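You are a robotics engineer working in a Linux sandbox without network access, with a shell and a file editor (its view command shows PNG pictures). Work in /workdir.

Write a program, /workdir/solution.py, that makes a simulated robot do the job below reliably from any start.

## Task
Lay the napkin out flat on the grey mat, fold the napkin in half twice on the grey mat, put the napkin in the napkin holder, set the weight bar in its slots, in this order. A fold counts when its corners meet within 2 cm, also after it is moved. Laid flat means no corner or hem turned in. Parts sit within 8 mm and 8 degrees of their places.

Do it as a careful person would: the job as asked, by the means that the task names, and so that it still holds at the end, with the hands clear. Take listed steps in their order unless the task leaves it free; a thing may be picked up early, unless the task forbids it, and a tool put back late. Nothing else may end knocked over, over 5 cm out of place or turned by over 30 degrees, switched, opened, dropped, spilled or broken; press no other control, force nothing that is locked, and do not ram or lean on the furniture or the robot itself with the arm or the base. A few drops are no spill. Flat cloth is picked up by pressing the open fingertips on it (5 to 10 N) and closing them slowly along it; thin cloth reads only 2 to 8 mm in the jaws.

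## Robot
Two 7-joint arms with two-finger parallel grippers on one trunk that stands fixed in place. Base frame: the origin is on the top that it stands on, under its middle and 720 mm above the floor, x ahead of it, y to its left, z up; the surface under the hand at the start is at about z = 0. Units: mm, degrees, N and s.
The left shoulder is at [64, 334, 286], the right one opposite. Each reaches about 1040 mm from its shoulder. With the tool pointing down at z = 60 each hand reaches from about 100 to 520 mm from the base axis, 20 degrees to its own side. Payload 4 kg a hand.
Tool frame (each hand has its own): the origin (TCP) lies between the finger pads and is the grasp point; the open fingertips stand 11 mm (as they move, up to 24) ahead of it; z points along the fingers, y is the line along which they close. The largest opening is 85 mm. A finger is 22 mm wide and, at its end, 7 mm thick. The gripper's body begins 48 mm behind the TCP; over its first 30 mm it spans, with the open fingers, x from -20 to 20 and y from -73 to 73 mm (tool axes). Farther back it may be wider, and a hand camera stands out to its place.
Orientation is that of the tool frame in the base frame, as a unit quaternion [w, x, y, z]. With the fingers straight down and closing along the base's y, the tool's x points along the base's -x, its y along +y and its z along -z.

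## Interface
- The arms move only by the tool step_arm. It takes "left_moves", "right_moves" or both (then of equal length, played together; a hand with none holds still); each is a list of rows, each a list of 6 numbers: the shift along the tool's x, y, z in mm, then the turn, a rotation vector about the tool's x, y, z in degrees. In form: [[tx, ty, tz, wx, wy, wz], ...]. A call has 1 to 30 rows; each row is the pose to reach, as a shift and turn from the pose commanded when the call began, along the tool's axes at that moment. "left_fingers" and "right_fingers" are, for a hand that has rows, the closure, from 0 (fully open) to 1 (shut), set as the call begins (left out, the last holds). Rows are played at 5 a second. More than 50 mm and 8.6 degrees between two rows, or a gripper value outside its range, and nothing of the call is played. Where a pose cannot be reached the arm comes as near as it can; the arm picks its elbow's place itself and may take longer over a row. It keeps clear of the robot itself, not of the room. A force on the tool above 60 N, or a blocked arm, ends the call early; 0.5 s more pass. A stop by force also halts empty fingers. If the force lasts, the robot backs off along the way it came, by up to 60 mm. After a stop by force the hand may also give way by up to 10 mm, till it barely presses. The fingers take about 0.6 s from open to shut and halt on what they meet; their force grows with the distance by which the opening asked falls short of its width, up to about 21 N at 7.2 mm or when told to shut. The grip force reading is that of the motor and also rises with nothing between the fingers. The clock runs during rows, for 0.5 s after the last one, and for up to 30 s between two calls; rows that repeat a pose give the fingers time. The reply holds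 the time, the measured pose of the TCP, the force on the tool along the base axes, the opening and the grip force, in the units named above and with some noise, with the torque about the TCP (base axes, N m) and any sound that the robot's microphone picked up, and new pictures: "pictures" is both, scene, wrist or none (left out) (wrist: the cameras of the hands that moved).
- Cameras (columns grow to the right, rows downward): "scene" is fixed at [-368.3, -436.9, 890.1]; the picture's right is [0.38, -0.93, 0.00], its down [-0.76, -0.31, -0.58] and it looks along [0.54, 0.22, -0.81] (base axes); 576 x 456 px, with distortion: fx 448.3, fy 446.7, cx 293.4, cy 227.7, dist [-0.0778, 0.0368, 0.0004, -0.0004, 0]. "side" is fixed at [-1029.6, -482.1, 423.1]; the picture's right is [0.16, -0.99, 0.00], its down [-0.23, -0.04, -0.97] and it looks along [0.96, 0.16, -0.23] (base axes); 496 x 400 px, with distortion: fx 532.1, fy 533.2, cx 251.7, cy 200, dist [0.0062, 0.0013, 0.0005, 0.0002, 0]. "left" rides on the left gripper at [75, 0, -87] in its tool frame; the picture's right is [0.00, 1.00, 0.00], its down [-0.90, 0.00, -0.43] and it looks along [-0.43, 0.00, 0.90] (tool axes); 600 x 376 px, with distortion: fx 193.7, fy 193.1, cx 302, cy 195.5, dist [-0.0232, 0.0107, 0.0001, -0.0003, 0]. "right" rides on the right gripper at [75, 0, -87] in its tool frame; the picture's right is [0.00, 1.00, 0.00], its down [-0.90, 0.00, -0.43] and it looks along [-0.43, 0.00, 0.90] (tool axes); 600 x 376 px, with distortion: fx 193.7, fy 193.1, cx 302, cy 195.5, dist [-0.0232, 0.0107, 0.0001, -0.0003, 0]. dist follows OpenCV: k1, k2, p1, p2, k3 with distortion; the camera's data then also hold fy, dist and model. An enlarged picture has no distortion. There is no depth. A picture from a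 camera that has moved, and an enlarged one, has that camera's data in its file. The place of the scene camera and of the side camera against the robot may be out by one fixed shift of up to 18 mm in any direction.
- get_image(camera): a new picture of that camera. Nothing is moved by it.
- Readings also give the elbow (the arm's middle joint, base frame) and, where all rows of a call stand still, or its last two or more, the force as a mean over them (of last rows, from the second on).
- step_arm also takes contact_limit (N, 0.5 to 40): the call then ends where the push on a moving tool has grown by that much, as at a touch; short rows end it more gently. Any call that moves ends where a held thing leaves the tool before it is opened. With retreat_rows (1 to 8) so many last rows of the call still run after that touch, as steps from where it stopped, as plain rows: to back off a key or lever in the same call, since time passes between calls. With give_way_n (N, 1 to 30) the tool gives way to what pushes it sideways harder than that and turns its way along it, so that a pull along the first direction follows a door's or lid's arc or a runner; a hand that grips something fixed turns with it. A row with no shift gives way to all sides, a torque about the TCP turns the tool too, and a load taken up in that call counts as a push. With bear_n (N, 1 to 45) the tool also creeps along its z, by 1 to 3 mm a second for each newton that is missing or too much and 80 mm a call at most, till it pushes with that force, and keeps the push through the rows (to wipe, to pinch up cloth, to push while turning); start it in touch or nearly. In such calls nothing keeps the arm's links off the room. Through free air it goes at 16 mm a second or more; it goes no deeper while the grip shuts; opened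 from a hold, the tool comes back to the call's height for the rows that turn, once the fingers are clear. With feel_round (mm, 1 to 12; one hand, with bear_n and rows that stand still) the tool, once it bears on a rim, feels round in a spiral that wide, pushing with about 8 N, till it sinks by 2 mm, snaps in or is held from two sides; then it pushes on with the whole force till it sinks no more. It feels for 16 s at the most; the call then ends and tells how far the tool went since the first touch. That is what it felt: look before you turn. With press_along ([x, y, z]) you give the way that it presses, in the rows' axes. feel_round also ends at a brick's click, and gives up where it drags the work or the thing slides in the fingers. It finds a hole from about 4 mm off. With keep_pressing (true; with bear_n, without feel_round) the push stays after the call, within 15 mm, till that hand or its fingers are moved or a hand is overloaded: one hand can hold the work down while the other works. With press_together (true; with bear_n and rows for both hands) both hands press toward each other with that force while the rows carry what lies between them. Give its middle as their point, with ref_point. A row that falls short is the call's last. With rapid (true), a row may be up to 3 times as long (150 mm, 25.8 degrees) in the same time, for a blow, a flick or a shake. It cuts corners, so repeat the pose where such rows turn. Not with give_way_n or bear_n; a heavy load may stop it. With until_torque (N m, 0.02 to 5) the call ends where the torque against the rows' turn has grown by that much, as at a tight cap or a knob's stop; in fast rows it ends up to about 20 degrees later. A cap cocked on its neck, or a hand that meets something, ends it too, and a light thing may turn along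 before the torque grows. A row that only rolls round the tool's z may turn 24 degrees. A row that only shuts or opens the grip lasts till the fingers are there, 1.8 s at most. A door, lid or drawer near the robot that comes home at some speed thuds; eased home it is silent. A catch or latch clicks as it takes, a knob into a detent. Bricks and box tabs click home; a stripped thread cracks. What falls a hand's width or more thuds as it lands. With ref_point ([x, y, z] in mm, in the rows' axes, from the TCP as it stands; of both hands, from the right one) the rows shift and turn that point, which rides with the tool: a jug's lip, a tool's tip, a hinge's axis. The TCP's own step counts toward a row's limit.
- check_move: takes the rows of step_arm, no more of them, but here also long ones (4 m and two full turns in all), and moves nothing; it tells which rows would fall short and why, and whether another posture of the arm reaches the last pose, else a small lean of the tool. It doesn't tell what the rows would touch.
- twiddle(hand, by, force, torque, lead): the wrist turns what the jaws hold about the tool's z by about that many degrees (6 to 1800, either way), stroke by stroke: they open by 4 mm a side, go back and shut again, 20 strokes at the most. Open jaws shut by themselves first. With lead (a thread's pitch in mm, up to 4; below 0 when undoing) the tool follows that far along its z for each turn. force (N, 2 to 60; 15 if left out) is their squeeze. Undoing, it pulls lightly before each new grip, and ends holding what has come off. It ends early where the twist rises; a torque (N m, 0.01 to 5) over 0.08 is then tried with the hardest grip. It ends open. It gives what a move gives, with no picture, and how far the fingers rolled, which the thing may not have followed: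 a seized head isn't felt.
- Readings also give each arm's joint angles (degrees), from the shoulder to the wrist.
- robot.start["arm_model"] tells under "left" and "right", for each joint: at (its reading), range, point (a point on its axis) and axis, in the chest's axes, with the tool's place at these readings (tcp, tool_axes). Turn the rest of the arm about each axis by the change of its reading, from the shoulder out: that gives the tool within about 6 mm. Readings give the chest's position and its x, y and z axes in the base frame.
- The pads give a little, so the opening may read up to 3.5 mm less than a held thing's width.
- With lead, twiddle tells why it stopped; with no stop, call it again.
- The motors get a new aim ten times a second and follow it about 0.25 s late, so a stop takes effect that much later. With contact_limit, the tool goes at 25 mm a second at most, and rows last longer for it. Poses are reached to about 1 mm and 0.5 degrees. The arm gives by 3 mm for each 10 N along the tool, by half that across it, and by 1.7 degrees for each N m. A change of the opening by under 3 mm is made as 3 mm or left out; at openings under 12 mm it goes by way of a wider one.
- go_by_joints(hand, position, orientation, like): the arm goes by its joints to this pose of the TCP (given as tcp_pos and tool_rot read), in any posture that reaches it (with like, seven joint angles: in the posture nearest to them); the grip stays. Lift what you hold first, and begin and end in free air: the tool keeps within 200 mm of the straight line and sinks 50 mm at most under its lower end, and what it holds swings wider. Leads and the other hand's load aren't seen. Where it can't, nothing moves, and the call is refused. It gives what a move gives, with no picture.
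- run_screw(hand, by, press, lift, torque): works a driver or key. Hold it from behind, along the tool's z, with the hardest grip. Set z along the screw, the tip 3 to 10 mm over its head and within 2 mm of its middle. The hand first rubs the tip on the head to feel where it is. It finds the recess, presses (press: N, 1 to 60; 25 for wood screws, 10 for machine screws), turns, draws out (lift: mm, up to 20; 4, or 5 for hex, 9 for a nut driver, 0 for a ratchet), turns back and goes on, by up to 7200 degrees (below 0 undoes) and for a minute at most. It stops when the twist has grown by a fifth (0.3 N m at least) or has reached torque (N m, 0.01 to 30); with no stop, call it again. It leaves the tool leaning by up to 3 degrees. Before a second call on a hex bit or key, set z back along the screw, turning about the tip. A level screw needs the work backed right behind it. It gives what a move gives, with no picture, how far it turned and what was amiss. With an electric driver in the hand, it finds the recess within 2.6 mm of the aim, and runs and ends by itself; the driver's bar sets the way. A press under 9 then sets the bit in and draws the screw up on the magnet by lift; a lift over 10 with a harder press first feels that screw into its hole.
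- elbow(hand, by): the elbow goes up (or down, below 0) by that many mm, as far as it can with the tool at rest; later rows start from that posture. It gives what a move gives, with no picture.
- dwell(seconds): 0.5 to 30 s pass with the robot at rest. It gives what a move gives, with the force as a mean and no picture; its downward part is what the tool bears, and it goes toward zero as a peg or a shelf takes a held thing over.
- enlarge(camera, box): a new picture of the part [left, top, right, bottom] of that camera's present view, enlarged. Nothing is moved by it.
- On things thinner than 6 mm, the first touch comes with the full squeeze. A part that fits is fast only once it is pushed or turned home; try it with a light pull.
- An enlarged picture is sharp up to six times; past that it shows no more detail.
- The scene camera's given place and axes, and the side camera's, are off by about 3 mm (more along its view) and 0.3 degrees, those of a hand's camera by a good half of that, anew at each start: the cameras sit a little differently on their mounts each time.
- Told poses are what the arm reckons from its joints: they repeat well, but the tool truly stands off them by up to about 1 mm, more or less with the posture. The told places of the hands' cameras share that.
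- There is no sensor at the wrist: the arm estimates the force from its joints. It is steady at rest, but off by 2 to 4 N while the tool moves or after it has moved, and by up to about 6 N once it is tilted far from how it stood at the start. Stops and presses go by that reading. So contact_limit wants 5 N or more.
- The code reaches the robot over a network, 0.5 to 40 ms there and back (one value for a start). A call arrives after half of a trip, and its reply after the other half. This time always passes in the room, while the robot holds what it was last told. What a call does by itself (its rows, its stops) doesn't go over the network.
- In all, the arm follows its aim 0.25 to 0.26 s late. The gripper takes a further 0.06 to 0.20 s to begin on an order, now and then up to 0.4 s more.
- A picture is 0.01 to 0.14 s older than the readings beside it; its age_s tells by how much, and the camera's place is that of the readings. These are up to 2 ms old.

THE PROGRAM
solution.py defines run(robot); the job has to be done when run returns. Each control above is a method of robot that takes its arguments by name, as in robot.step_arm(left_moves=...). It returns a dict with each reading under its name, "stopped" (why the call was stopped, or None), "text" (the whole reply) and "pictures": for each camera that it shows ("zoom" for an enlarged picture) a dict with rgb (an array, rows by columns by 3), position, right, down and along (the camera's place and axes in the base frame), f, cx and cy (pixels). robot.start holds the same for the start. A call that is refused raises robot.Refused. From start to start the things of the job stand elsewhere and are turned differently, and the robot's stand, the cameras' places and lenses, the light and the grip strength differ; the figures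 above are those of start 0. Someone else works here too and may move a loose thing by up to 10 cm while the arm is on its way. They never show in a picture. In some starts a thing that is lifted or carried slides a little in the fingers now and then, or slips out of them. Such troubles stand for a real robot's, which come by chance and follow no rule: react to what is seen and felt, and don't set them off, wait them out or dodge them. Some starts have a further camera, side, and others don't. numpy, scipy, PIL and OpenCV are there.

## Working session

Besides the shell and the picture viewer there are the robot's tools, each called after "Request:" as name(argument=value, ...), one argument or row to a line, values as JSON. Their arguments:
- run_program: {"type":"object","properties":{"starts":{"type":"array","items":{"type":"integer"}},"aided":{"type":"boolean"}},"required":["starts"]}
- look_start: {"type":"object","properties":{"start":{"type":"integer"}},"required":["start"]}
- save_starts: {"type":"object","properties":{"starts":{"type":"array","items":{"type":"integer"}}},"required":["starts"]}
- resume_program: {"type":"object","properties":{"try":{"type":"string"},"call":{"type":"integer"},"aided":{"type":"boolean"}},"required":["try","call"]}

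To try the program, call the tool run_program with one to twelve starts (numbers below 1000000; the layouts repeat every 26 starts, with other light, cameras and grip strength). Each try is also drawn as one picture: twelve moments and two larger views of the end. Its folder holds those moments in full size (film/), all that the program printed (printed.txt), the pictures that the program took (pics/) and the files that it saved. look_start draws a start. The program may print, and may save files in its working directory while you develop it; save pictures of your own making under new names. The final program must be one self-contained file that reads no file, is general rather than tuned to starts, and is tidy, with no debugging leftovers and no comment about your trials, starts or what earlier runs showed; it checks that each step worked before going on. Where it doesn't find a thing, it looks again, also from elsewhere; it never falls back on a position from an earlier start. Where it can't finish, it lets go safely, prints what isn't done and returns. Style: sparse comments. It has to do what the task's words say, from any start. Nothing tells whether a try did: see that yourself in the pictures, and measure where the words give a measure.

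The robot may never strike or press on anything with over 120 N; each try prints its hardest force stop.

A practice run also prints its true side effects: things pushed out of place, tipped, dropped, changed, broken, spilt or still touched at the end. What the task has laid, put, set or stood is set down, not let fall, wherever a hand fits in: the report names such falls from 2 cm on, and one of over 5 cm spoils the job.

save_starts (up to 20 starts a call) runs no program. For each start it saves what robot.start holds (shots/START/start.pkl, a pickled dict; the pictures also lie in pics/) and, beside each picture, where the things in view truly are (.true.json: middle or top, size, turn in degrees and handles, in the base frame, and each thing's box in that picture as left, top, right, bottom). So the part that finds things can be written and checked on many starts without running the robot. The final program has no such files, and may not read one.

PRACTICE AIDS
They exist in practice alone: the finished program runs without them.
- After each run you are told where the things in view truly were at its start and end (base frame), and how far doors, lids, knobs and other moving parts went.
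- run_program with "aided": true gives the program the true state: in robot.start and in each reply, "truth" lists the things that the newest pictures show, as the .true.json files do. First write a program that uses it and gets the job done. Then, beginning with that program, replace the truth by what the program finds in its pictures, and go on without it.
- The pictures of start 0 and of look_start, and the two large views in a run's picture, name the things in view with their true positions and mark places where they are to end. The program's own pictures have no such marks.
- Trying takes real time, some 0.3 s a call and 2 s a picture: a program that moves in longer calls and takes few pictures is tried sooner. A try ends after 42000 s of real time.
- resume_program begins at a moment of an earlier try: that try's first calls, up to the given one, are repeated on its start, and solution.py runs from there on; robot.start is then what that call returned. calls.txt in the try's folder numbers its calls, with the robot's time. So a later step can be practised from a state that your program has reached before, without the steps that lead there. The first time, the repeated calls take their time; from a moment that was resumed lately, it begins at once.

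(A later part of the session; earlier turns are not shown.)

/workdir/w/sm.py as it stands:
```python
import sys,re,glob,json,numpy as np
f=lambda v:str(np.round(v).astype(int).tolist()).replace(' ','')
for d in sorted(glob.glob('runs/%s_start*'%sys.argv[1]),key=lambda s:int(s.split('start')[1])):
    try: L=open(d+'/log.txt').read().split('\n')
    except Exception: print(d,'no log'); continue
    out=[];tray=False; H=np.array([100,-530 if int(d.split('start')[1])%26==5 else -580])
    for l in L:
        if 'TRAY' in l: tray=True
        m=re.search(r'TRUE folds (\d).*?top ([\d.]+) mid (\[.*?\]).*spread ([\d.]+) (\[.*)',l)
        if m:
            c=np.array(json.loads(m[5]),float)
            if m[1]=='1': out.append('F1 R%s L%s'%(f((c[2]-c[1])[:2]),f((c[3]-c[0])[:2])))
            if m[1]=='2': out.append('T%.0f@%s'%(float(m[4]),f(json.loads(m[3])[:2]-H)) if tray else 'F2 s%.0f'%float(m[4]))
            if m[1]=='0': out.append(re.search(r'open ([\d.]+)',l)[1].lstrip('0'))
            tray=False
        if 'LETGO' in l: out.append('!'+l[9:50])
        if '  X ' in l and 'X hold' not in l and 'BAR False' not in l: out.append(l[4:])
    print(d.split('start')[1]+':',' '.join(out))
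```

View /workdir/runs/246_start260/film.png

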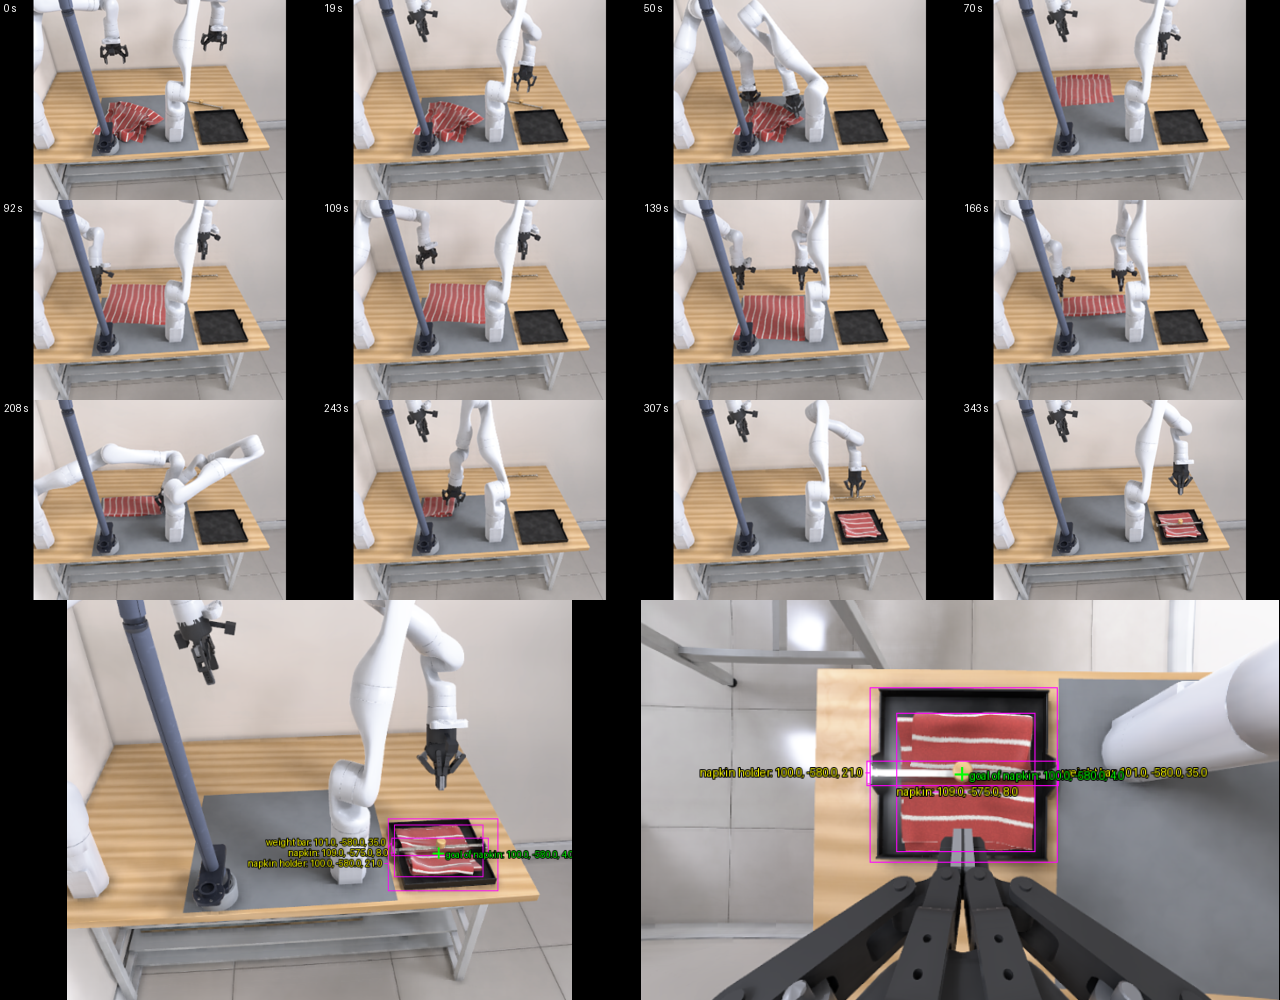

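```bash
cd /workdir && python3 w/sm.py 240; cat w/td.py; python3 w/td.py 240; cat w/e30.py; cat w/dev.py
```

```text
240: .55 .55 draw .75 near 1.0 .98 .98 lay 29s [[10,-7],[10,-3]] F1 R[10,8] L[3,5] F2 s21 T15@[-5,-6] T15@[0,-6] !the weight bar is not in the fingers BAR True [100.0,-581.0,35.0] -90.0 0
241: .58 !the weight bar is not in the fingers .58 .58 draw .88 near 1.0 .99 .98 lay 8s [[14,-2],[15,-2]] F1 R[9,7] L[3,4] F2 s9 T31@[-5,-2] T12@[3,-3] BAR True [101.0,-582.0,35.0] -90.0 0
242: .52 .52 draw .77 near 1.0 .97 .97 lay 8s [[13,-5],[14,0]] F1 R[7,7] L[2,3] F2 s9 T24@[-4,3] T15@[6,3] BAR True [101.0,-581.0,35.0] -90.0 0
243: .51 .51 draw .76 near 1.0 .98 .98 lay 9s [[12,-3],[14,0]] F1 R[9,6] L[3,6] F2 s14 T26@[-4,6] T15@[4,5] BAR True [100.0,-579.0,35.0] -90.0 0
244: .54 .54 draw .73 near 1.0 .98 .98 lay 9s [[13,-4],[13,-4]] F1 R[12,8] L[4,6] F2 s9 T25@[-6,-3] T15@[-1,-4] T11@[1,-5] BAR True [101.0,-582.0,35.0] 90.0 0
245: .54 .54 draw .82 near 1.0 .98 .97 lay 8s [[13,-10],[10,1]] F1 R[8,7] L[4,6] F2 s11 T33@[-10,0] T9@[-4,0] !the fingers are empty BAR True [99.0,-580.0,35.0] -90.0 0
246: .53 .53 draw .79 near 1.0 .97 .98 lay 10s [[11,-4],[12,-1]] F1 R[9,8] L[4,6] F2 s10 T22@[-5,0] T10@[1,0] !the weight bar is not in the fingers BAR True [101.0,-579.0,35.0] 90.0 0
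247: .53 .53 draw .8 near 1.0 .98 .99 lay 8s [[12,-4],[9,-1]] F1 R[9,6] L[3,2] F2 s16 T23@[-4,6] T12@[-1,4] T11@[1,3] BAR True [99.0,-580.0,35.0] -90.0 0
248: .52 .52 draw .76 near 1.0 .98 .97 lay 8s [[6,-4],[10,-2]] F1 R[9,5] L[2,4] F2 s12 T20@[-2,3] T16@[5,2] BAR True [100.0,-578.0,35.0] -90.0 0
249: .54 !the weight bar is not in the fingers .54 !the fingers are empty .54 !the fingers are empty .54 !the fingers are empty .54 .54 draw .82 near 1.0 .98 .98 lay 8s [[13,-4],[13,-2]] F1 R[10,7] L[3,4] F2 s11 T28@[-8,0] T17@[-2,-2] T15@[0,-2] BAR True [101.0,-581.0,35.0] -90.0 0
250: .54 !the weight bar is not in the fingers .54 !the fingers are empty .54 .54 draw .8 near 1.0 .97 .99 weak l !a corner of the napkin is not where it wa .99 lay 8s [[4,-4],[9,-2]] F1 R[6,-1] L[-17,-6] F2 s33 T20@[-5,-1] T30@[2,-2] BAR True [100.0,-581.0,35.0] 90.0 0
251: .54 .54 draw .79 near 1.0 .98 .98 weak l lay 8s [[10,-4],[9,-2]] F1 R[8,6] L[6,5] F2 s12 T20@[-4,4] T12@[3,1] BAR True [99.0,-581.0,35.0] -90.0 0
import sys,re,glob,json,numpy as np
f=lambda v:' '.join('%3d,%3d'%tuple(np.round(p[:2])) for p in v)
def P(l):
    m=re.search(r' r(\[.*?\]) F(\[.*?\])',l); c=re.search(r'\| (\[\[.*?\]\])',l)
    return np.array(json.loads(m[1])),np.array(json.loads(m[2])),np.array(json.loads(c[1]))
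rows=[]
for run in sys.argv[1:]:
  for d in sorted(glob.glob('runs/%s_start*'%run),key=lambda s:int(s.split('start')[1])):
    try: L=open(d+'/log.txt').read().split('\n')
    except Exception: continue
    k=[i for i,l in enumerate(L) if 'TRAY' in l]
    if not k: continue
    L=[l for l in L[k[0]:] if re.match(r'\w+:\d+ ',l)]
    for i,l in enumerate(L):
        if l.startswith('drag') and L[i-1].startswith('press'):
            p0,F0,c0=P(L[i-1]); p1,F1,c1=P(l); _,Ff,c2=P(L[i+1])
            rows.append(((c2-c0)[3,0],'%-8s'%d[5:].replace('_start','.')+' at %s z%d F%d | by %s z%d F%s free%d | moved %s'%(f([p0-c0[0]]),p0[2],F0[2],f([p1-p0]),p1[2],F1.tolist(),Ff[2],f(c2-c0))))
            break
for r in sorted(rows): print(r[1])
240.240  at -34, 61 z6 F3 | by  17,  0 z7 F[-1, 0, 4] free-2 | moved   0,  0  13,  1   8,  1   0,  0
240.245  at -68, 63 z6 F5 | by  32, -1 z6 F[-3, 0, 2] free-2 | moved   0,  0  26,  2   3, -2   0,  0
240.250  at -41, 82 z6 F4 | by  23, -1 z6 F[-2, 1, 4] free0 | moved   0,  0  20,  0  13, -2   0,  1
240.241  at -59, 68 z6 F6 | by  31, -6 z6 F[-4, 0, 5] free-4 | moved   0,  0  21, -5   9, -4   1, -2
240.244  at -54, 74 z6 F3 | by  24,-10 z7 F[-3, 0, 6] free-1 | moved   0,  0  10, -8   3, -2   1, -1
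240.246  at -54, 71 z6 F2 | by  25, -2 z7 F[0, 0, -2] free-1 | moved   0,  0  14, -2   7, -2   1,  0
240.247  at -52, 78 z6 F3 | by  21,-10 z7 F[-3, 2, 4] free0 | moved   0,  0   9, -9   3, -2   1, -1
240.248  at -43, 75 z6 F6 | by  17, -4 z6 F[-4, 0, 6] free-1 | moved   0,  0  15, -3  15, -3   1, -1
240.249  at -63, 77 z6 F3 | by  31,-12 z7 F[1, 0, 3] free1 | moved   0,  0  16, -9   4, -3   1, -1
240.251  at -45, 76 z6 F5 | by  17, -8 z6 F[-2, 1, 6] free-1 | moved   0,  0  13, -9  10, -7   1, -1
240.242  at -61, 69 z6 F4 | by  27, -2 z6 F[-2, 0, 5] free0 | moved   0,  0  22, -3  18, -3   2,  0
240.243  at -57, 68 z6 F4 | by  26,  0 z6 F[-3, 0, 4] free-1 | moved   0,  0  18,  1  10, -1   6,  0

NOTES = ()


import sys, time, pickle
T0 = time.time(); LOG = open('log.txt', 'w'); NPIC = [0]
def log(*a): print(*a, file=LOG, flush=True)
def nap(r):
    for t in r.get('truth') or []:
        if t['name'] == 'napkin': return dict(t, own_corners=[t['own_corners'][i] for i in ORDER])
ORDER = [0, 1, 2, 3]
def brief(r, tag=''):
    s = '%-16s t%.1f r%.0f ' % (tag, r['time'], time.time() - T0)
    for h in HANDS:
        w, x, y, z = r[h + '_tool_rot']; R = Rotation.from_quat([x, y, z, w]).as_matrix()
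        s += '%s%s F%s w%.1f ' % (h[0], np.round(np.array(r[h + '_tcp_pos']) + 24 * R[:, 2]).astype(int).tolist(), np.round(r[h + '_wrist_force']).astype(int).tolist(), r[h + '_grip_width'])
    s = s.replace(', ', ',')
    if ELB: s += 'E%s%s ' % tuple(str(np.round(r[h + '_elbow']).astype(int).tolist()).replace(' ', '') for h in HANDS)
    t = nap(r)
    if t: s += '| %s %s %s' % (str(np.array(t['own_corners']).astype(int).tolist()).replace(' ', ''), t['lies_open'], t['top_z'])
    if r.get('stopped'): s += ' STOP ' + r['stopped'][14:110]
    log(s)
_step = Arms.step
def step(self, rows, opening=None, **o):
    f = sys._getframe(1)
    while f.f_code.co_name in ('move', 'stay', 'shift', 'step', 'glide', 'carry'): f = f.f_back
    try: ok = _step(self, rows, opening, **o)
    finally: brief(self.now, '%s:%d' % (f.f_code.co_name[:11], len(next(iter(rows.values())))))
    if 'short' in self.now['text'] and not self.now['stopped']: log('    TEXT', [l for l in self.now['text'].split('\n') if 'short' in l][0][:200])
    if opening in (24, 32, 40) and f.f_code.co_name == 'pinch': JAM[0] += 1
    if f.f_code.co_name == 'pinch' and PT: log('    TEXT', self.now['text'].replace('\n', ' | ')[:PT])
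    return ok
JAM = [0]; NSTEP = [0]
PT = 0; ELB = False
Arms.step = step
def save(name, rgb):
    NPIC[0] += 1
    cv2.imwrite('s%02d_%s.png' % (NPIC[0], name), np.ascontiguousarray(np.clip(rgb, 0, 255).astype(np.uint8)[..., ::-1]))
def draw(P, c=None, marks=()):
    im = np.clip(P.rgb, 0, 255).astype(np.uint8).copy()
    px = lambda p: tuple(int(round(v)) for v in ((np.array(p[:2]) - P.low) / P.cell)[::-1])
    if c is not None:
        for p in c.outline: im[px(p)[::-1]] = (0, 255, 0)
        for i, p in enumerate(c.corners): cv2.circle(im, px(p), 3 + i, (0, 0, 255), 1)
    for p in marks: cv2.drawMarker(im, px(p), (255, 255, 0), 0, 8)
    return im[::-1, ::-1]
_survey = Job.survey
def survey(self, *a, **k):
    c = _survey(self, *a, **k)
    if c is not None:
        log('   SEEN area %.3f' % (c.area / SIDE ** 2), 'flat' if c.flat() else 'no', 'dep %.1f' % min(c.depth(p) for p in c.square), 'corners', c.corners.round().astype(int).tolist(), 'len', c.lengths.round().tolist(), 'sides', c.sides.round().tolist(), 'square', c.square.round().astype(int).tolist())
    verdict(self)
    save('survey', draw(self.plan, c))
    return c
Job.survey = survey
_CAMS = {}
def snap(job, name, cam, P=None, half=None):
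    r = job.robot
    if P is None: return save(name, r.get_image(camera=cam)['pictures'][cam]['rgb'])
    if cam in HANDS or cam not in _CAMS:
        try: _CAMS[cam] = r.get_image(camera=cam)['pictures'][cam]
        except Exception: return
    c = _CAMS[cam]
    u, v = project(c, np.array(P, float)); s = half * c['f'] / np.linalg.norm(np.array(P) - c['position'])
    H, W = c['rgb'].shape[:2]; k = H / W
    save(name, r.enlarge(camera=cam, box=[int(max(0, u - s)), int(max(0, v - s * k)), int(min(W, u + s)), int(min(H, v + s * k))])['pictures']['zoom']['rgb'])
_corner = Plan.corner
def corner(self, mask, guess, outward, *a, **k):
    r = _corner(self, mask, guess, outward, *a, **k)
    log('   CORNER', np.round(guess), None if r is None else (r[0].round(1).tolist(), round(heading(r[1])), round(heading(r[2]))))
    im = draw(self, None, [] if r is None else [r[0]]).copy(); e = (mask & ~(cv2.erode(mask.astype(np.uint8), disc(1)) > 0))[::-1, ::-1]; im[e] = (0, 255, 0)
    c = (np.array(im.shape[:2]) - (np.array(guess) - self.low) / self.cell).astype(int); h = int(90 / self.cell)
    save('corner', im[max(0, c[0] - h):c[0] + h, max(0, c[1] - h):c[1] + h])
    return r
Plan.corner = corner
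_locate = locate
def locate(picture, shape, z, low, high, yaws):
    r = _locate(picture, shape, z, low, high, yaws)
    name = [k for k in ('MAT', 'HOLDER', 'BAR', 'KNOB', 'FALLEN_BAR') if globals()[k] is shape][0]
    log('   LOCATE %s z%.0f score %.2f %s %.2f' % (name, z, r[0], r[1].round(1), r[2]))
    return r
PICS_LOCATE = False
_nih = Job.napkin_in_holder
def nih(self):
    c = _nih(self); t = nap(self.hands.now)
    log('   TRAY middle', c.centre.round(1), 'turn %.1f' % heading(c.far), 'len', c.lengths.round().tolist(), 'sides', c.sides.round().tolist(), 'area %.3f' % (c.area / SIDE ** 2), 'truth', t and t['centre'])
    verdict(self); save('tray', draw(self.plan, c)); return c
Job.napkin_in_holder = nih
def variant():
    n = int(open('/workdir/w/variant.txt').read()); open('/workdir/w/variant.txt', 'w').write(str(n + 1)); log('VARIANT', n); return n
def tips(job, name, hand='right'):
    save(name, job.robot.enlarge(camera=hand, box=[252, 190, 352, 253])['pictures']['zoom']['rgb'])
_fs = Plan.first_stripe
def fs_(self, p, way):
    r = _fs(self, p, way); log('   STRIPE from', np.round(p), r and round(r, 1)); return r
Plan.first_stripe = fs_
_edge = Plan.edge
def edge_(self, mask, p, way, half=6.0):
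    r = _edge(self, mask, p, way, half); log('   EDGE', np.round(p), round(heading(way)), r.round(1)); return r
Plan.edge = edge_
def C(h): return np.array(nap(h.now)['own_corners'])[:, :2].astype(float)

def verdict(job):
    t = nap(job.hands.now)
    if not t: return
    c = np.array(t['own_corners'], float); d = lambda i, j: np.linalg.norm(c[i] - c[j])
    log('   TRUE folds', job.folds, 'open', t['lies_open'], 'top', t['top_z'], 'mid', t['centre'], 'd03 %.0f d12 %.0f' % (d(0, 3), d(1, 2)), 'spread %.1f' % max(d(i, j) for i, j in combinations(range(4), 2)), str(c.astype(int).tolist()).replace(' ', ''))
_lg = Job.let_go
def lg_(self):
    log('   LETGO', sys.exc_info()[1]); snap(self, 'letgo', 'scene'); return _lg(self)
Job.let_go = lg_
def shear(h):
    c = C(h); d = lambda i, j: np.linalg.norm(c[i] - c[j])
    log('   SHEAR %.1f' % ((d(0, 2) - d(1, 3)) / 2 ** .5), 'sides', [round(d(i, (i + 1) % 4)) for i in range(4)])

def zoom(job, hand, P, half):
    c = job.hands.now['pictures'][hand]
    uv = project(c, [at(np.array(P[:2]) + [i * half, j * half], 2) for i in (1, -1) for j in (1, -1)])
    lo, hi = np.clip(uv.min(0), 0, [600, 376]).astype(int), np.clip(uv.max(0), 0, [600, 376]).astype(int)
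    return job.robot.enlarge(camera=hand, box=[*map(int, lo), *map(int, hi)])['pictures']['zoom']
def check_hems(self, edge, corners):
    self.hands.hover(edge.goals(corners, -15, {'left': 5, 'right': 50}), OPENING, 110)
    for h in HANDS:
        p = corners[h] - 15 * edge.out - 35 * edge.sides[h]
        save(h, draw(Plan(zoom(self, h, p, 60), p - 55, p + 55, 2.5, 0.35)))
    log('   HEMS', {h: corners[h].round(1).tolist() for h in HANDS}, C(self.hands).tolist())
_skew = Job.skew
def skew_(self):
    shear(self.hands); _skew(self); shear(self.hands)
Job.skew = skew_
def rel(h, tag=''):
    t = nap(h.now); c = np.array(t['own_corners'], float)
    log('   REL', tag, c[0].astype(int).tolist(), str((c[1:] - c[0]).astype(int).tolist()).replace(' ', ''), 'top', t['top_z'], 'spread %.1f' % max(np.linalg.norm(c[i] - c[j]) for i, j in combinations(range(4), 2)), 'mid', t['centre'])

_swing = Arms.swing
def swing_(self, hand, pose, like):
    try: _swing(self, hand, pose, like)
    finally: log('swing', hand, self.now[hand + '_joint angles'], self.now['time'])
Arms.swing = swing_
_srv = Job.survey
def verdict(job, _v=verdict):
    if not nap(job.hands.now) and job.robot.start.get('truth'): job.hands.stay(['left'], pictures='wrist')
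    _v(job)

def note(self, tag):
    h = self.hands; h.stay(HANDS, pictures='wrist'); t = nap(h.now)
    if t:
        c = np.array(t['own_corners'], float); f = lambda v: str(np.round(v).astype(int).tolist()).replace(' ', '')
        log('  S %-8s' % tag, 'c1-tip', f(c[1] - h.tip('right')), 'c2-c1', f(c[2] - c[1]), 'c1-c0', f(c[1] - c[0]), 'c3-c0', f(c[3] - c[0]), 'c1-left', f(c[1] - h.tip('left')), 'w', h.width('left'), h.width('right'))
    save('tips', self.robot.enlarge(camera='right', box=[152, 120, 452, 308])['pictures']['zoom']['rgb'] if tag not in ('over', 'placed') else h.now['pictures']['right']['rgb'][40:340, 60:540])
Job.note = note

_ff = Job.first_fold
def ff_(self):
    self.hands.stay(['left'], pictures='wrist') if self.robot.start.get('truth') and not nap(self.hands.now) else 0
    if nap(self.hands.now):
        c = C(self.hands); ORDER[:] = [ORDER[np.argmin(np.linalg.norm(c - p, axis=1))] for p in self.cloth.square]
        log('   ORDER', ORDER); shear(self.hands)
    _ff(self)
Job.first_fold = ff_
def check_hems(self, edge, corners): pass
def note(self, tag):
    if tag not in NOTES or not self.robot.start.get('truth'): return
    h = self.hands; h.stay(HANDS, pictures='wrist'); t = nap(h.now)
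    if t:
        c = np.array(t['own_corners'], float); f = lambda v: str(np.round(v).astype(int).tolist()).replace(' ', '')
        log('  S %-8s' % tag, 'c1-tip', f(c[1] - h.tip('right')), 'c2-c1', f(c[2] - c[1]), 'c1-c0', f(c[1] - c[0]), 'c3-c0', f(c[3] - c[0]), 'w', h.width('left'), h.width('right'), 'c0', f(c[0]))
    for hand in NOTE_HANDS: save(tag + hand[0], h.now['pictures'][hand]['rgb'][70:340, 120:480])
    if tag in ZOOM: save(tag + 'z', self.robot.enlarge(camera='left', box=[222, 160, 382, 280])['pictures']['zoom']['rgb'])
ZOOM = ()
NOTE_HANDS = ('left',)
NOTES = ('held', 'around')
Job.note = note

_oc = Job.outer_corner
def oc_(self, hand, edge, guess, level=1.5):
    r = _oc(self, hand, edge, guess, level); P = self.hands.plan(hand, guess, level); t = nap(self.hands.now)
    c = [p for p in t['own_corners'] if np.linalg.norm(np.array(p[:2]) - r) < 50] if t else []
    log('  S corner seen', r.round(1), 'true', str(np.array(c).astype(int).tolist()).replace(' ', ''))
    m = P.cloth(); im = draw(P, None, [r]).copy(); im[(m & ~(cv2.erode(m.astype(np.uint8), disc(1)) > 0))[::-1, ::-1]] = (0, 255, 0)
    im[~P.clear[::-1, ::-1]] //= 2
    for p in c: cv2.circle(im, tuple(int(v) for v in (np.array(im.shape[:2]) - 1 - (np.array(p[:2]) - P.low) / P.cell)[::-1]), 2, (0, 0, 255), -1)
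    save('oc', im[50:-50, 50:-50])
    return r
Job.outer_corner = oc_

_uc = Job.upper_corner
def uc_(self, plan, corner, along, across, side):
    r = _uc(self, plan, corner, along, across, side); t = nap(self.hands.now)
    i = 1 if self.folds == 2 else (3 if side == 'left' else 2)
    c = np.array(t['own_corners'][i][:2]) if t else np.zeros(2)
    log('  U f%d %s' % (self.folds + self.stowed, side[0]), 'est-guess', None if r is None else (r - corner).round().astype(int).tolist(), 'err', None if r is None else (r - c).round().astype(int).tolist(), 'stripe', self.stripes.get(side))
    im = draw(plan, None, [] if r is None else [r]).copy(); px = lambda p: (np.array(im.shape[:2]) - 1 - (np.array(p[:2]) - plan.low) / plan.cell).astype(int)
    cv2.circle(im, tuple(int(v) for v in px(c)[::-1]), 2, (0, 0, 255), -1)
    k = px(corner + 22 * (along + across)); h = int(55 / plan.cell)
    save('up', im[max(0, k[0] - h):k[0] + h, max(0, k[1] - h):k[1] + h])
    return r
Job.upper_corner = uc_
_sb = Job.set_bar
def sb_(self):
    _sb(self); self.hands.stay(['right'], pictures='wrist')
    for t in self.hands.now.get('truth') or []:
        if t['name'] == 'weight bar': log('  X BAR', self.done, str(t['centre']).replace(' ', ''), t['yaw'], t['tilt'])
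        if t['name'] == 'napkin holder' and 'centre' in t: log('  X hold', str((np.array(t['centre'][:2]) - self.holder[0]).round(1).tolist()).replace(' ', ''))
Job.set_bar = sb_

_so = Job.shake_out
def so_(self):
    log('  X', 'far' if self.from_far else 'near'); _so(self)
Job.shake_out = so_
_do = Job.draw_out
def do_(self):
    log('  X draw'); _do(self)
Job.draw_out = do_
_note = Job.note
def note(self, tag):
    if tag != 'trail': return _note(self, tag)
    t = nap(self.hands.now); P = self.hands.plan('right', self.hands.tip('right')[:2] + [80, 0], 5.0, 130); m = largest(P.cloth())
    log('  X trail', t and str((np.array(t['centre'][:2]) - self.holder[0]).round().astype(int).tolist()).replace(' ', '')); save('trail', draw(P))
Job.note = note

_pinch = Hands.pinch
def pinch(self, goals, opening, level=0.0):
    self.press(goals, opening, level=level); pre = {h: (np.degrees(np.arcsin(self.pose(h)[1][2, 1])), np.degrees(np.arcsin(goals[h][1][2, 1])), self.force(h)[2]) for h in goals}
    self.stay(goals, 1, bear_n=8.0, opening=0)
    for h in goals: log('  P', sys._getframe(2).f_code.co_name, sys._getframe(3).f_code.co_name, h, '%.2f %.2f %.1f' % pre[h], self.width(h))
    if any(self.width(h) < FIRM for h in goals): log('  X weak', ''.join(h[0] for h in goals if self.width(h) < FIRM))
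    self.settle(goals)
Hands.pinch = pinch

_llh = Job.lay_lower_half
def llh_(self, edge, corners):
    t0 = self.hands.now['time']; _llh(self, edge, corners)
    if nap(self.hands.now): log('  X lay %.0fs' % (self.hands.now['time'] - t0), str((C(self.hands)[:2] - [corners[h] for h in HANDS]).round().astype(int).tolist()).replace(' ', ''))
Job.lay_lower_half = llh_
```

```bash
cd /workdir && sed -n 80,201p src/a_core.py; cat src/c_hands.py
```

```text
def slanted(yaw=0.0):
    """The tool leaning so that its camera looks straight down."""
    return tool(yaw, yaw + 180, 25)


def on_knob(p, yaw, height):
    """The pose in which the hand holds the weight bar with its foot at that height."""
    R = slanted(yaw)
    return at(p, height + 24) + 9 * R[:, 2], R


def reachable(hand, p, yaw, free=False):
    """The most upright tool that reaches p; unless free, it leans only about its closing axis."""
    out = np.asarray(p[:2]) - BASES[hand]
    back = unit(out) if free else direction(yaw) * np.sign(direction(yaw) @ out)
    leans = [lean for lean in range(41) if np.linalg.norm(out + back * WRIST * np.sin(np.radians(lean))) > 268]
    return tool(yaw, heading(-back), min(leans, default=40))


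def touch_height(R, opening):
    """Height of the shut fingertips' place at which the fingers meet the table."""
    drawn_back = np.interp(opening, [0, 40, 50, 65, 85], [0, 0, 1.5, 5, 12])
    return 11 * abs(R[2, 0]) + (7 + opening / 2) * abs(R[2, 1]) + drawn_back * R[2, 2]


class Arms:
    """Moves the hands; a pose is (place of the shut fingertips, rotation matrix)."""

    def __init__(self, robot):
        self.robot = robot
        self.now = robot.start
        self.shut = dict.fromkeys(HANDS, False)

    def pose(self, hand):
        w, x, y, z = self.now[hand + '_tool_rot']
        R = Rotation.from_quat([x, y, z, w]).as_matrix()
        return np.array(self.now[hand + '_tcp_pos'], float) + TIP * R[:, 2], R

    def tip(self, hand):
        return self.pose(hand)[0]

    def width(self, hand):
        return self.now[hand + '_grip_width']

    def force(self, hand):
        return np.array(self.now[hand + '_wrist_force'], float)

    def picture(self, hand):
        return self.now['pictures'][hand]

    def step(self, rows, opening=None, **options):
        for hand, moves in rows.items():
            options[hand + '_moves'] = moves
            if opening is not None:
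                options[hand + '_fingers'] = float(1 - each(opening, hand) / OPENING)
                self.shut[hand] = each(opening, hand) == 0
        self.now = self.robot.step_arm(**options)
        stopped = self.now['stopped']
        if stopped and 'held thing' not in stopped and 'contact_limit' not in options:
            raise Failed('an arm was stopped: ' + stopped)
        return not stopped

    def stay(self, hands, rows=1, **options):
        return self.step({hand: [[0.0] * 6] * rows for hand in hands}, **options)

    def move(self, routes, pace=44.0, **options):
        """Takes each hand through its list of poses, in step with the other. False if it was stopped."""
        paths = {hand: [self.pose(hand)] for hand in routes}
        for leg in range(max(map(len, routes.values()))):
            legs, count = {}, 1
            for hand, route in routes.items():
                p0, R0 = paths[hand][-1]
                p1, R1 = route[min(leg, len(route) - 1)]
                turn = Rotation.from_matrix(R0.T @ R1).as_rotvec()
                legs[hand] = p0, p1 - p0, R0, turn
                count = max(count, np.linalg.norm(p1 - p0) / pace, np.degrees(np.linalg.norm(turn)) / 7.8)
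            count = int(np.ceil(count))
            for hand, (p0, shift, R0, turn) in legs.items():
                paths[hand] += [(p0 + shift * k / count, R0 @ Rotation.from_rotvec(turn * k / count).as_matrix())
                                for k in range(1, count + 1)]
        total = len(next(iter(paths.values())))
        for first in range(1, total, 30):
            rows = {hand: self.rows(hand, path[first:first + 30]) for hand, path in paths.items()}
            if not self.step(rows, **options):
                return False
            if any(np.linalg.norm(self.tip(hand) - path[:first + 30][-1][0]) > 18 for hand, path in paths.items()):
                raise Failed('an arm could not reach its place')
        return True

    def rows(self, hand, path):
        p0, R0 = self.pose(hand)
        return [[*map(float, R0.T @ (p - TIP * R[:, 2] - p0 + TIP * R0[:, 2])),
                 *map(float, Rotation.from_matrix(R0.T @ R).as_rotvec(degrees=True))] for p, R in path]

    def swing(self, hand, pose, like):
        """Goes to a pose by the joints, in the posture nearest to the given angles."""
        p, R = pose
        x, y, z, w = map(float, Rotation.from_matrix(R).as_quat())
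        position = list(map(float, p - TIP * R[:, 2]))
        self.now = self.robot.go_by_joints(hand=hand, position=position, orientation=[w, x, y, z], like=like)
        if self.now['stopped']:
            raise Failed('an arm was stopped: ' + self.now['stopped'])

    def elbow(self, hand, by):
        with suppress(self.robot.Refused):
            self.now = self.robot.elbow(hand=hand, by=by)

    def raise_elbows(self):
        for hand in HANDS:
            if abs(self.now[hand + '_joint angles'][2]) > 55:
                self.elbow(hand, 300)

    def shift(self, shifts, **options):
        return self.move({hand: [(self.tip(hand) + d, self.pose(hand)[1])] for hand, d in shifts.items()}, **options)


def camera_pose(place, R):
    return np.asarray(place, float) - R @ CAMERA + TIP * R[:, 2], R


class Hands(Arms):
    """What the fingers can do with cloth. Goals map a hand to (place on the table, rotation matrix)."""

    def hover(self, goals, opening=None, height=HOVER, **options):
        self.move({hand: [(at(p, height), R)] for hand, (p, R) in goals.items()}, opening=opening, pictures='wrist', **options)

    def rise(self, hands, height=HOVER, **options):
        self.move({hand: [(at(self.tip(hand), height), self.pose(hand)[1])] for hand in hands}, **options)

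    def press(self, goals, opening, force=8.0, level=0.0):
        """Sets the fingertips down; gives the height at which each hand found the cloth."""
        lowest = {hand: touch_height(R, each(opening, hand)) for hand, (_, R) in goals.items()}
        self.move({hand: [(at(p, level + z + lowest[hand]), R) for z in (25, 1.5)] for hand, (p, R) in goals.items()}, pace=25)
        for _ in range(5):
            self.stay(goals, 2, bear_n=force)
            if all(-self.force(hand) @ self.pose(hand)[1][:, 2] > force - 2.5 for hand in goals):
                break
        return {hand: self.tip(hand)[2] - lowest[hand] for hand in goals}

    def glide(self, goals, opening, floors, **options):
        self.move({hand: [(at(p, floors[hand] + touch_height(R, each(opening, hand))), R)] for hand, (p, R) in goals.items()},
                  opening=opening, **options)

    def drag(self, starts, ends, pace=20, force=8.0, level=0.0):
        """Presses shut fingers on the cloth and slides it."""
        self.hover(starts, 0)
        self.glide(ends, 0, self.press(starts, 0, force, level), pace=pace)
        self.shift({hand: -70 * self.pose(hand)[1][:, 2] for hand in ends})

    def pinch(self, goals, opening, level=0.0):
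        """Pushes up a ridge of cloth in each hand."""
        self.press(goals, opening, level=level)
        self.stay(goals, 1, bear_n=8.0, opening=0)
        self.settle(goals)

    def settle(self, hands):
        """A ridge that wedges the fingers settles when they let go and shut again."""
        for opening in (24, 32, 40):
            wedged = [hand for hand in hands if self.width(hand) > WEDGED]
            if wedged:
                self.stay(wedged, 1, opening=opening)
                self.stay(wedged, 1, opening=0)

    def gather(self, hands, aim):
        """Pinches till each hand has a firm grip. For the hands that lack one, aim gives goals and an opening."""
        for attempt in range(4):
            goals, opening = aim(hands, attempt)
            self.pinch(goals, opening)
            hands = [hand for hand in hands if self.width(hand) < FIRM]
            if not hands:
                return
            self.stay(hands, 1, opening=opening)
            self.rise(hands, 30)
        raise Failed('the fingers got no grip on the napkin')

    def holds(self, hand):
        return self.shut[hand] and self.width(hand) > 0.6

    def check_grip(self, hands):
        if not all(self.holds(hand) for hand in hands):
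            raise Failed('the fingers are empty')

    def carry(self, routes, **options):
        if not self.move(routes, **options):
            self.stay(routes)
            self.check_grip(routes)
            self.move({hand: route[-1:] for hand, route in routes.items()}, **options)
        self.check_grip(routes)

    def stretch(self, span):
        """Takes the hands apart, to a span or till the cloth between them is taut. Gives the span reached."""
        def apart(by, **options):
            return self.shift({'left': (0, by / 2, 0), 'right': (0, -by / 2, 0)}, **options)
        slack = span - (self.tip('left') - self.tip('right'))[1]
        if slack > 3 and not apart(slack, pace=2.5, contact_limit=8.0):
            apart(-9)
            span = (self.tip('left') - self.tip('right'))[1]
        self.check_grip(HANDS)
        return span

    def plan(self, hand, middle, level=1.5, reach=110):
        """The surroundings of a point in the hand's newest picture."""
        return Plan(self.picture(hand), middle - reach, middle + reach, level, 0.75, fingers=True)

    def corner(self, hand, guess, outward, level=1.5):
        plan = self.plan(hand, guess, level)
        found = plan.corner(plan.cloth(), guess, unit(outward))
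        if found is None:
            raise Unclear('a corner of the napkin is not where it was expected')
        return found


class Edge:
    """The side of the napkin that the hands work on: its outward direction, and each hand's end and yaw."""

    def __init__(self, out, left, yaws):
        self.out, self.sides, self.yaws = out, {'left': left, 'right': -left}, yaws

    def place(self, hand, corner, ahead, inset=INSET):
        return corner + ahead * self.out - inset * self.sides[hand]

    def goals(self, corners, ahead, inset=INSET):
        return {hand: (self.place(hand, p, ahead, each(inset, hand)), tool(self.yaws[hand])) for hand, p in corners.items()}

    def route(self, corners, *stations):
        """Poses beside the corners; a station is (how far ahead, height, lean of the tips against that way)."""
        return {hand: [(at(self.place(hand, p, each(ahead, hand)), z), tool(self.yaws[hand], heading(-self.out), lean))
                       for ahead, z, lean in stations] for hand, p in corners.items()}
```

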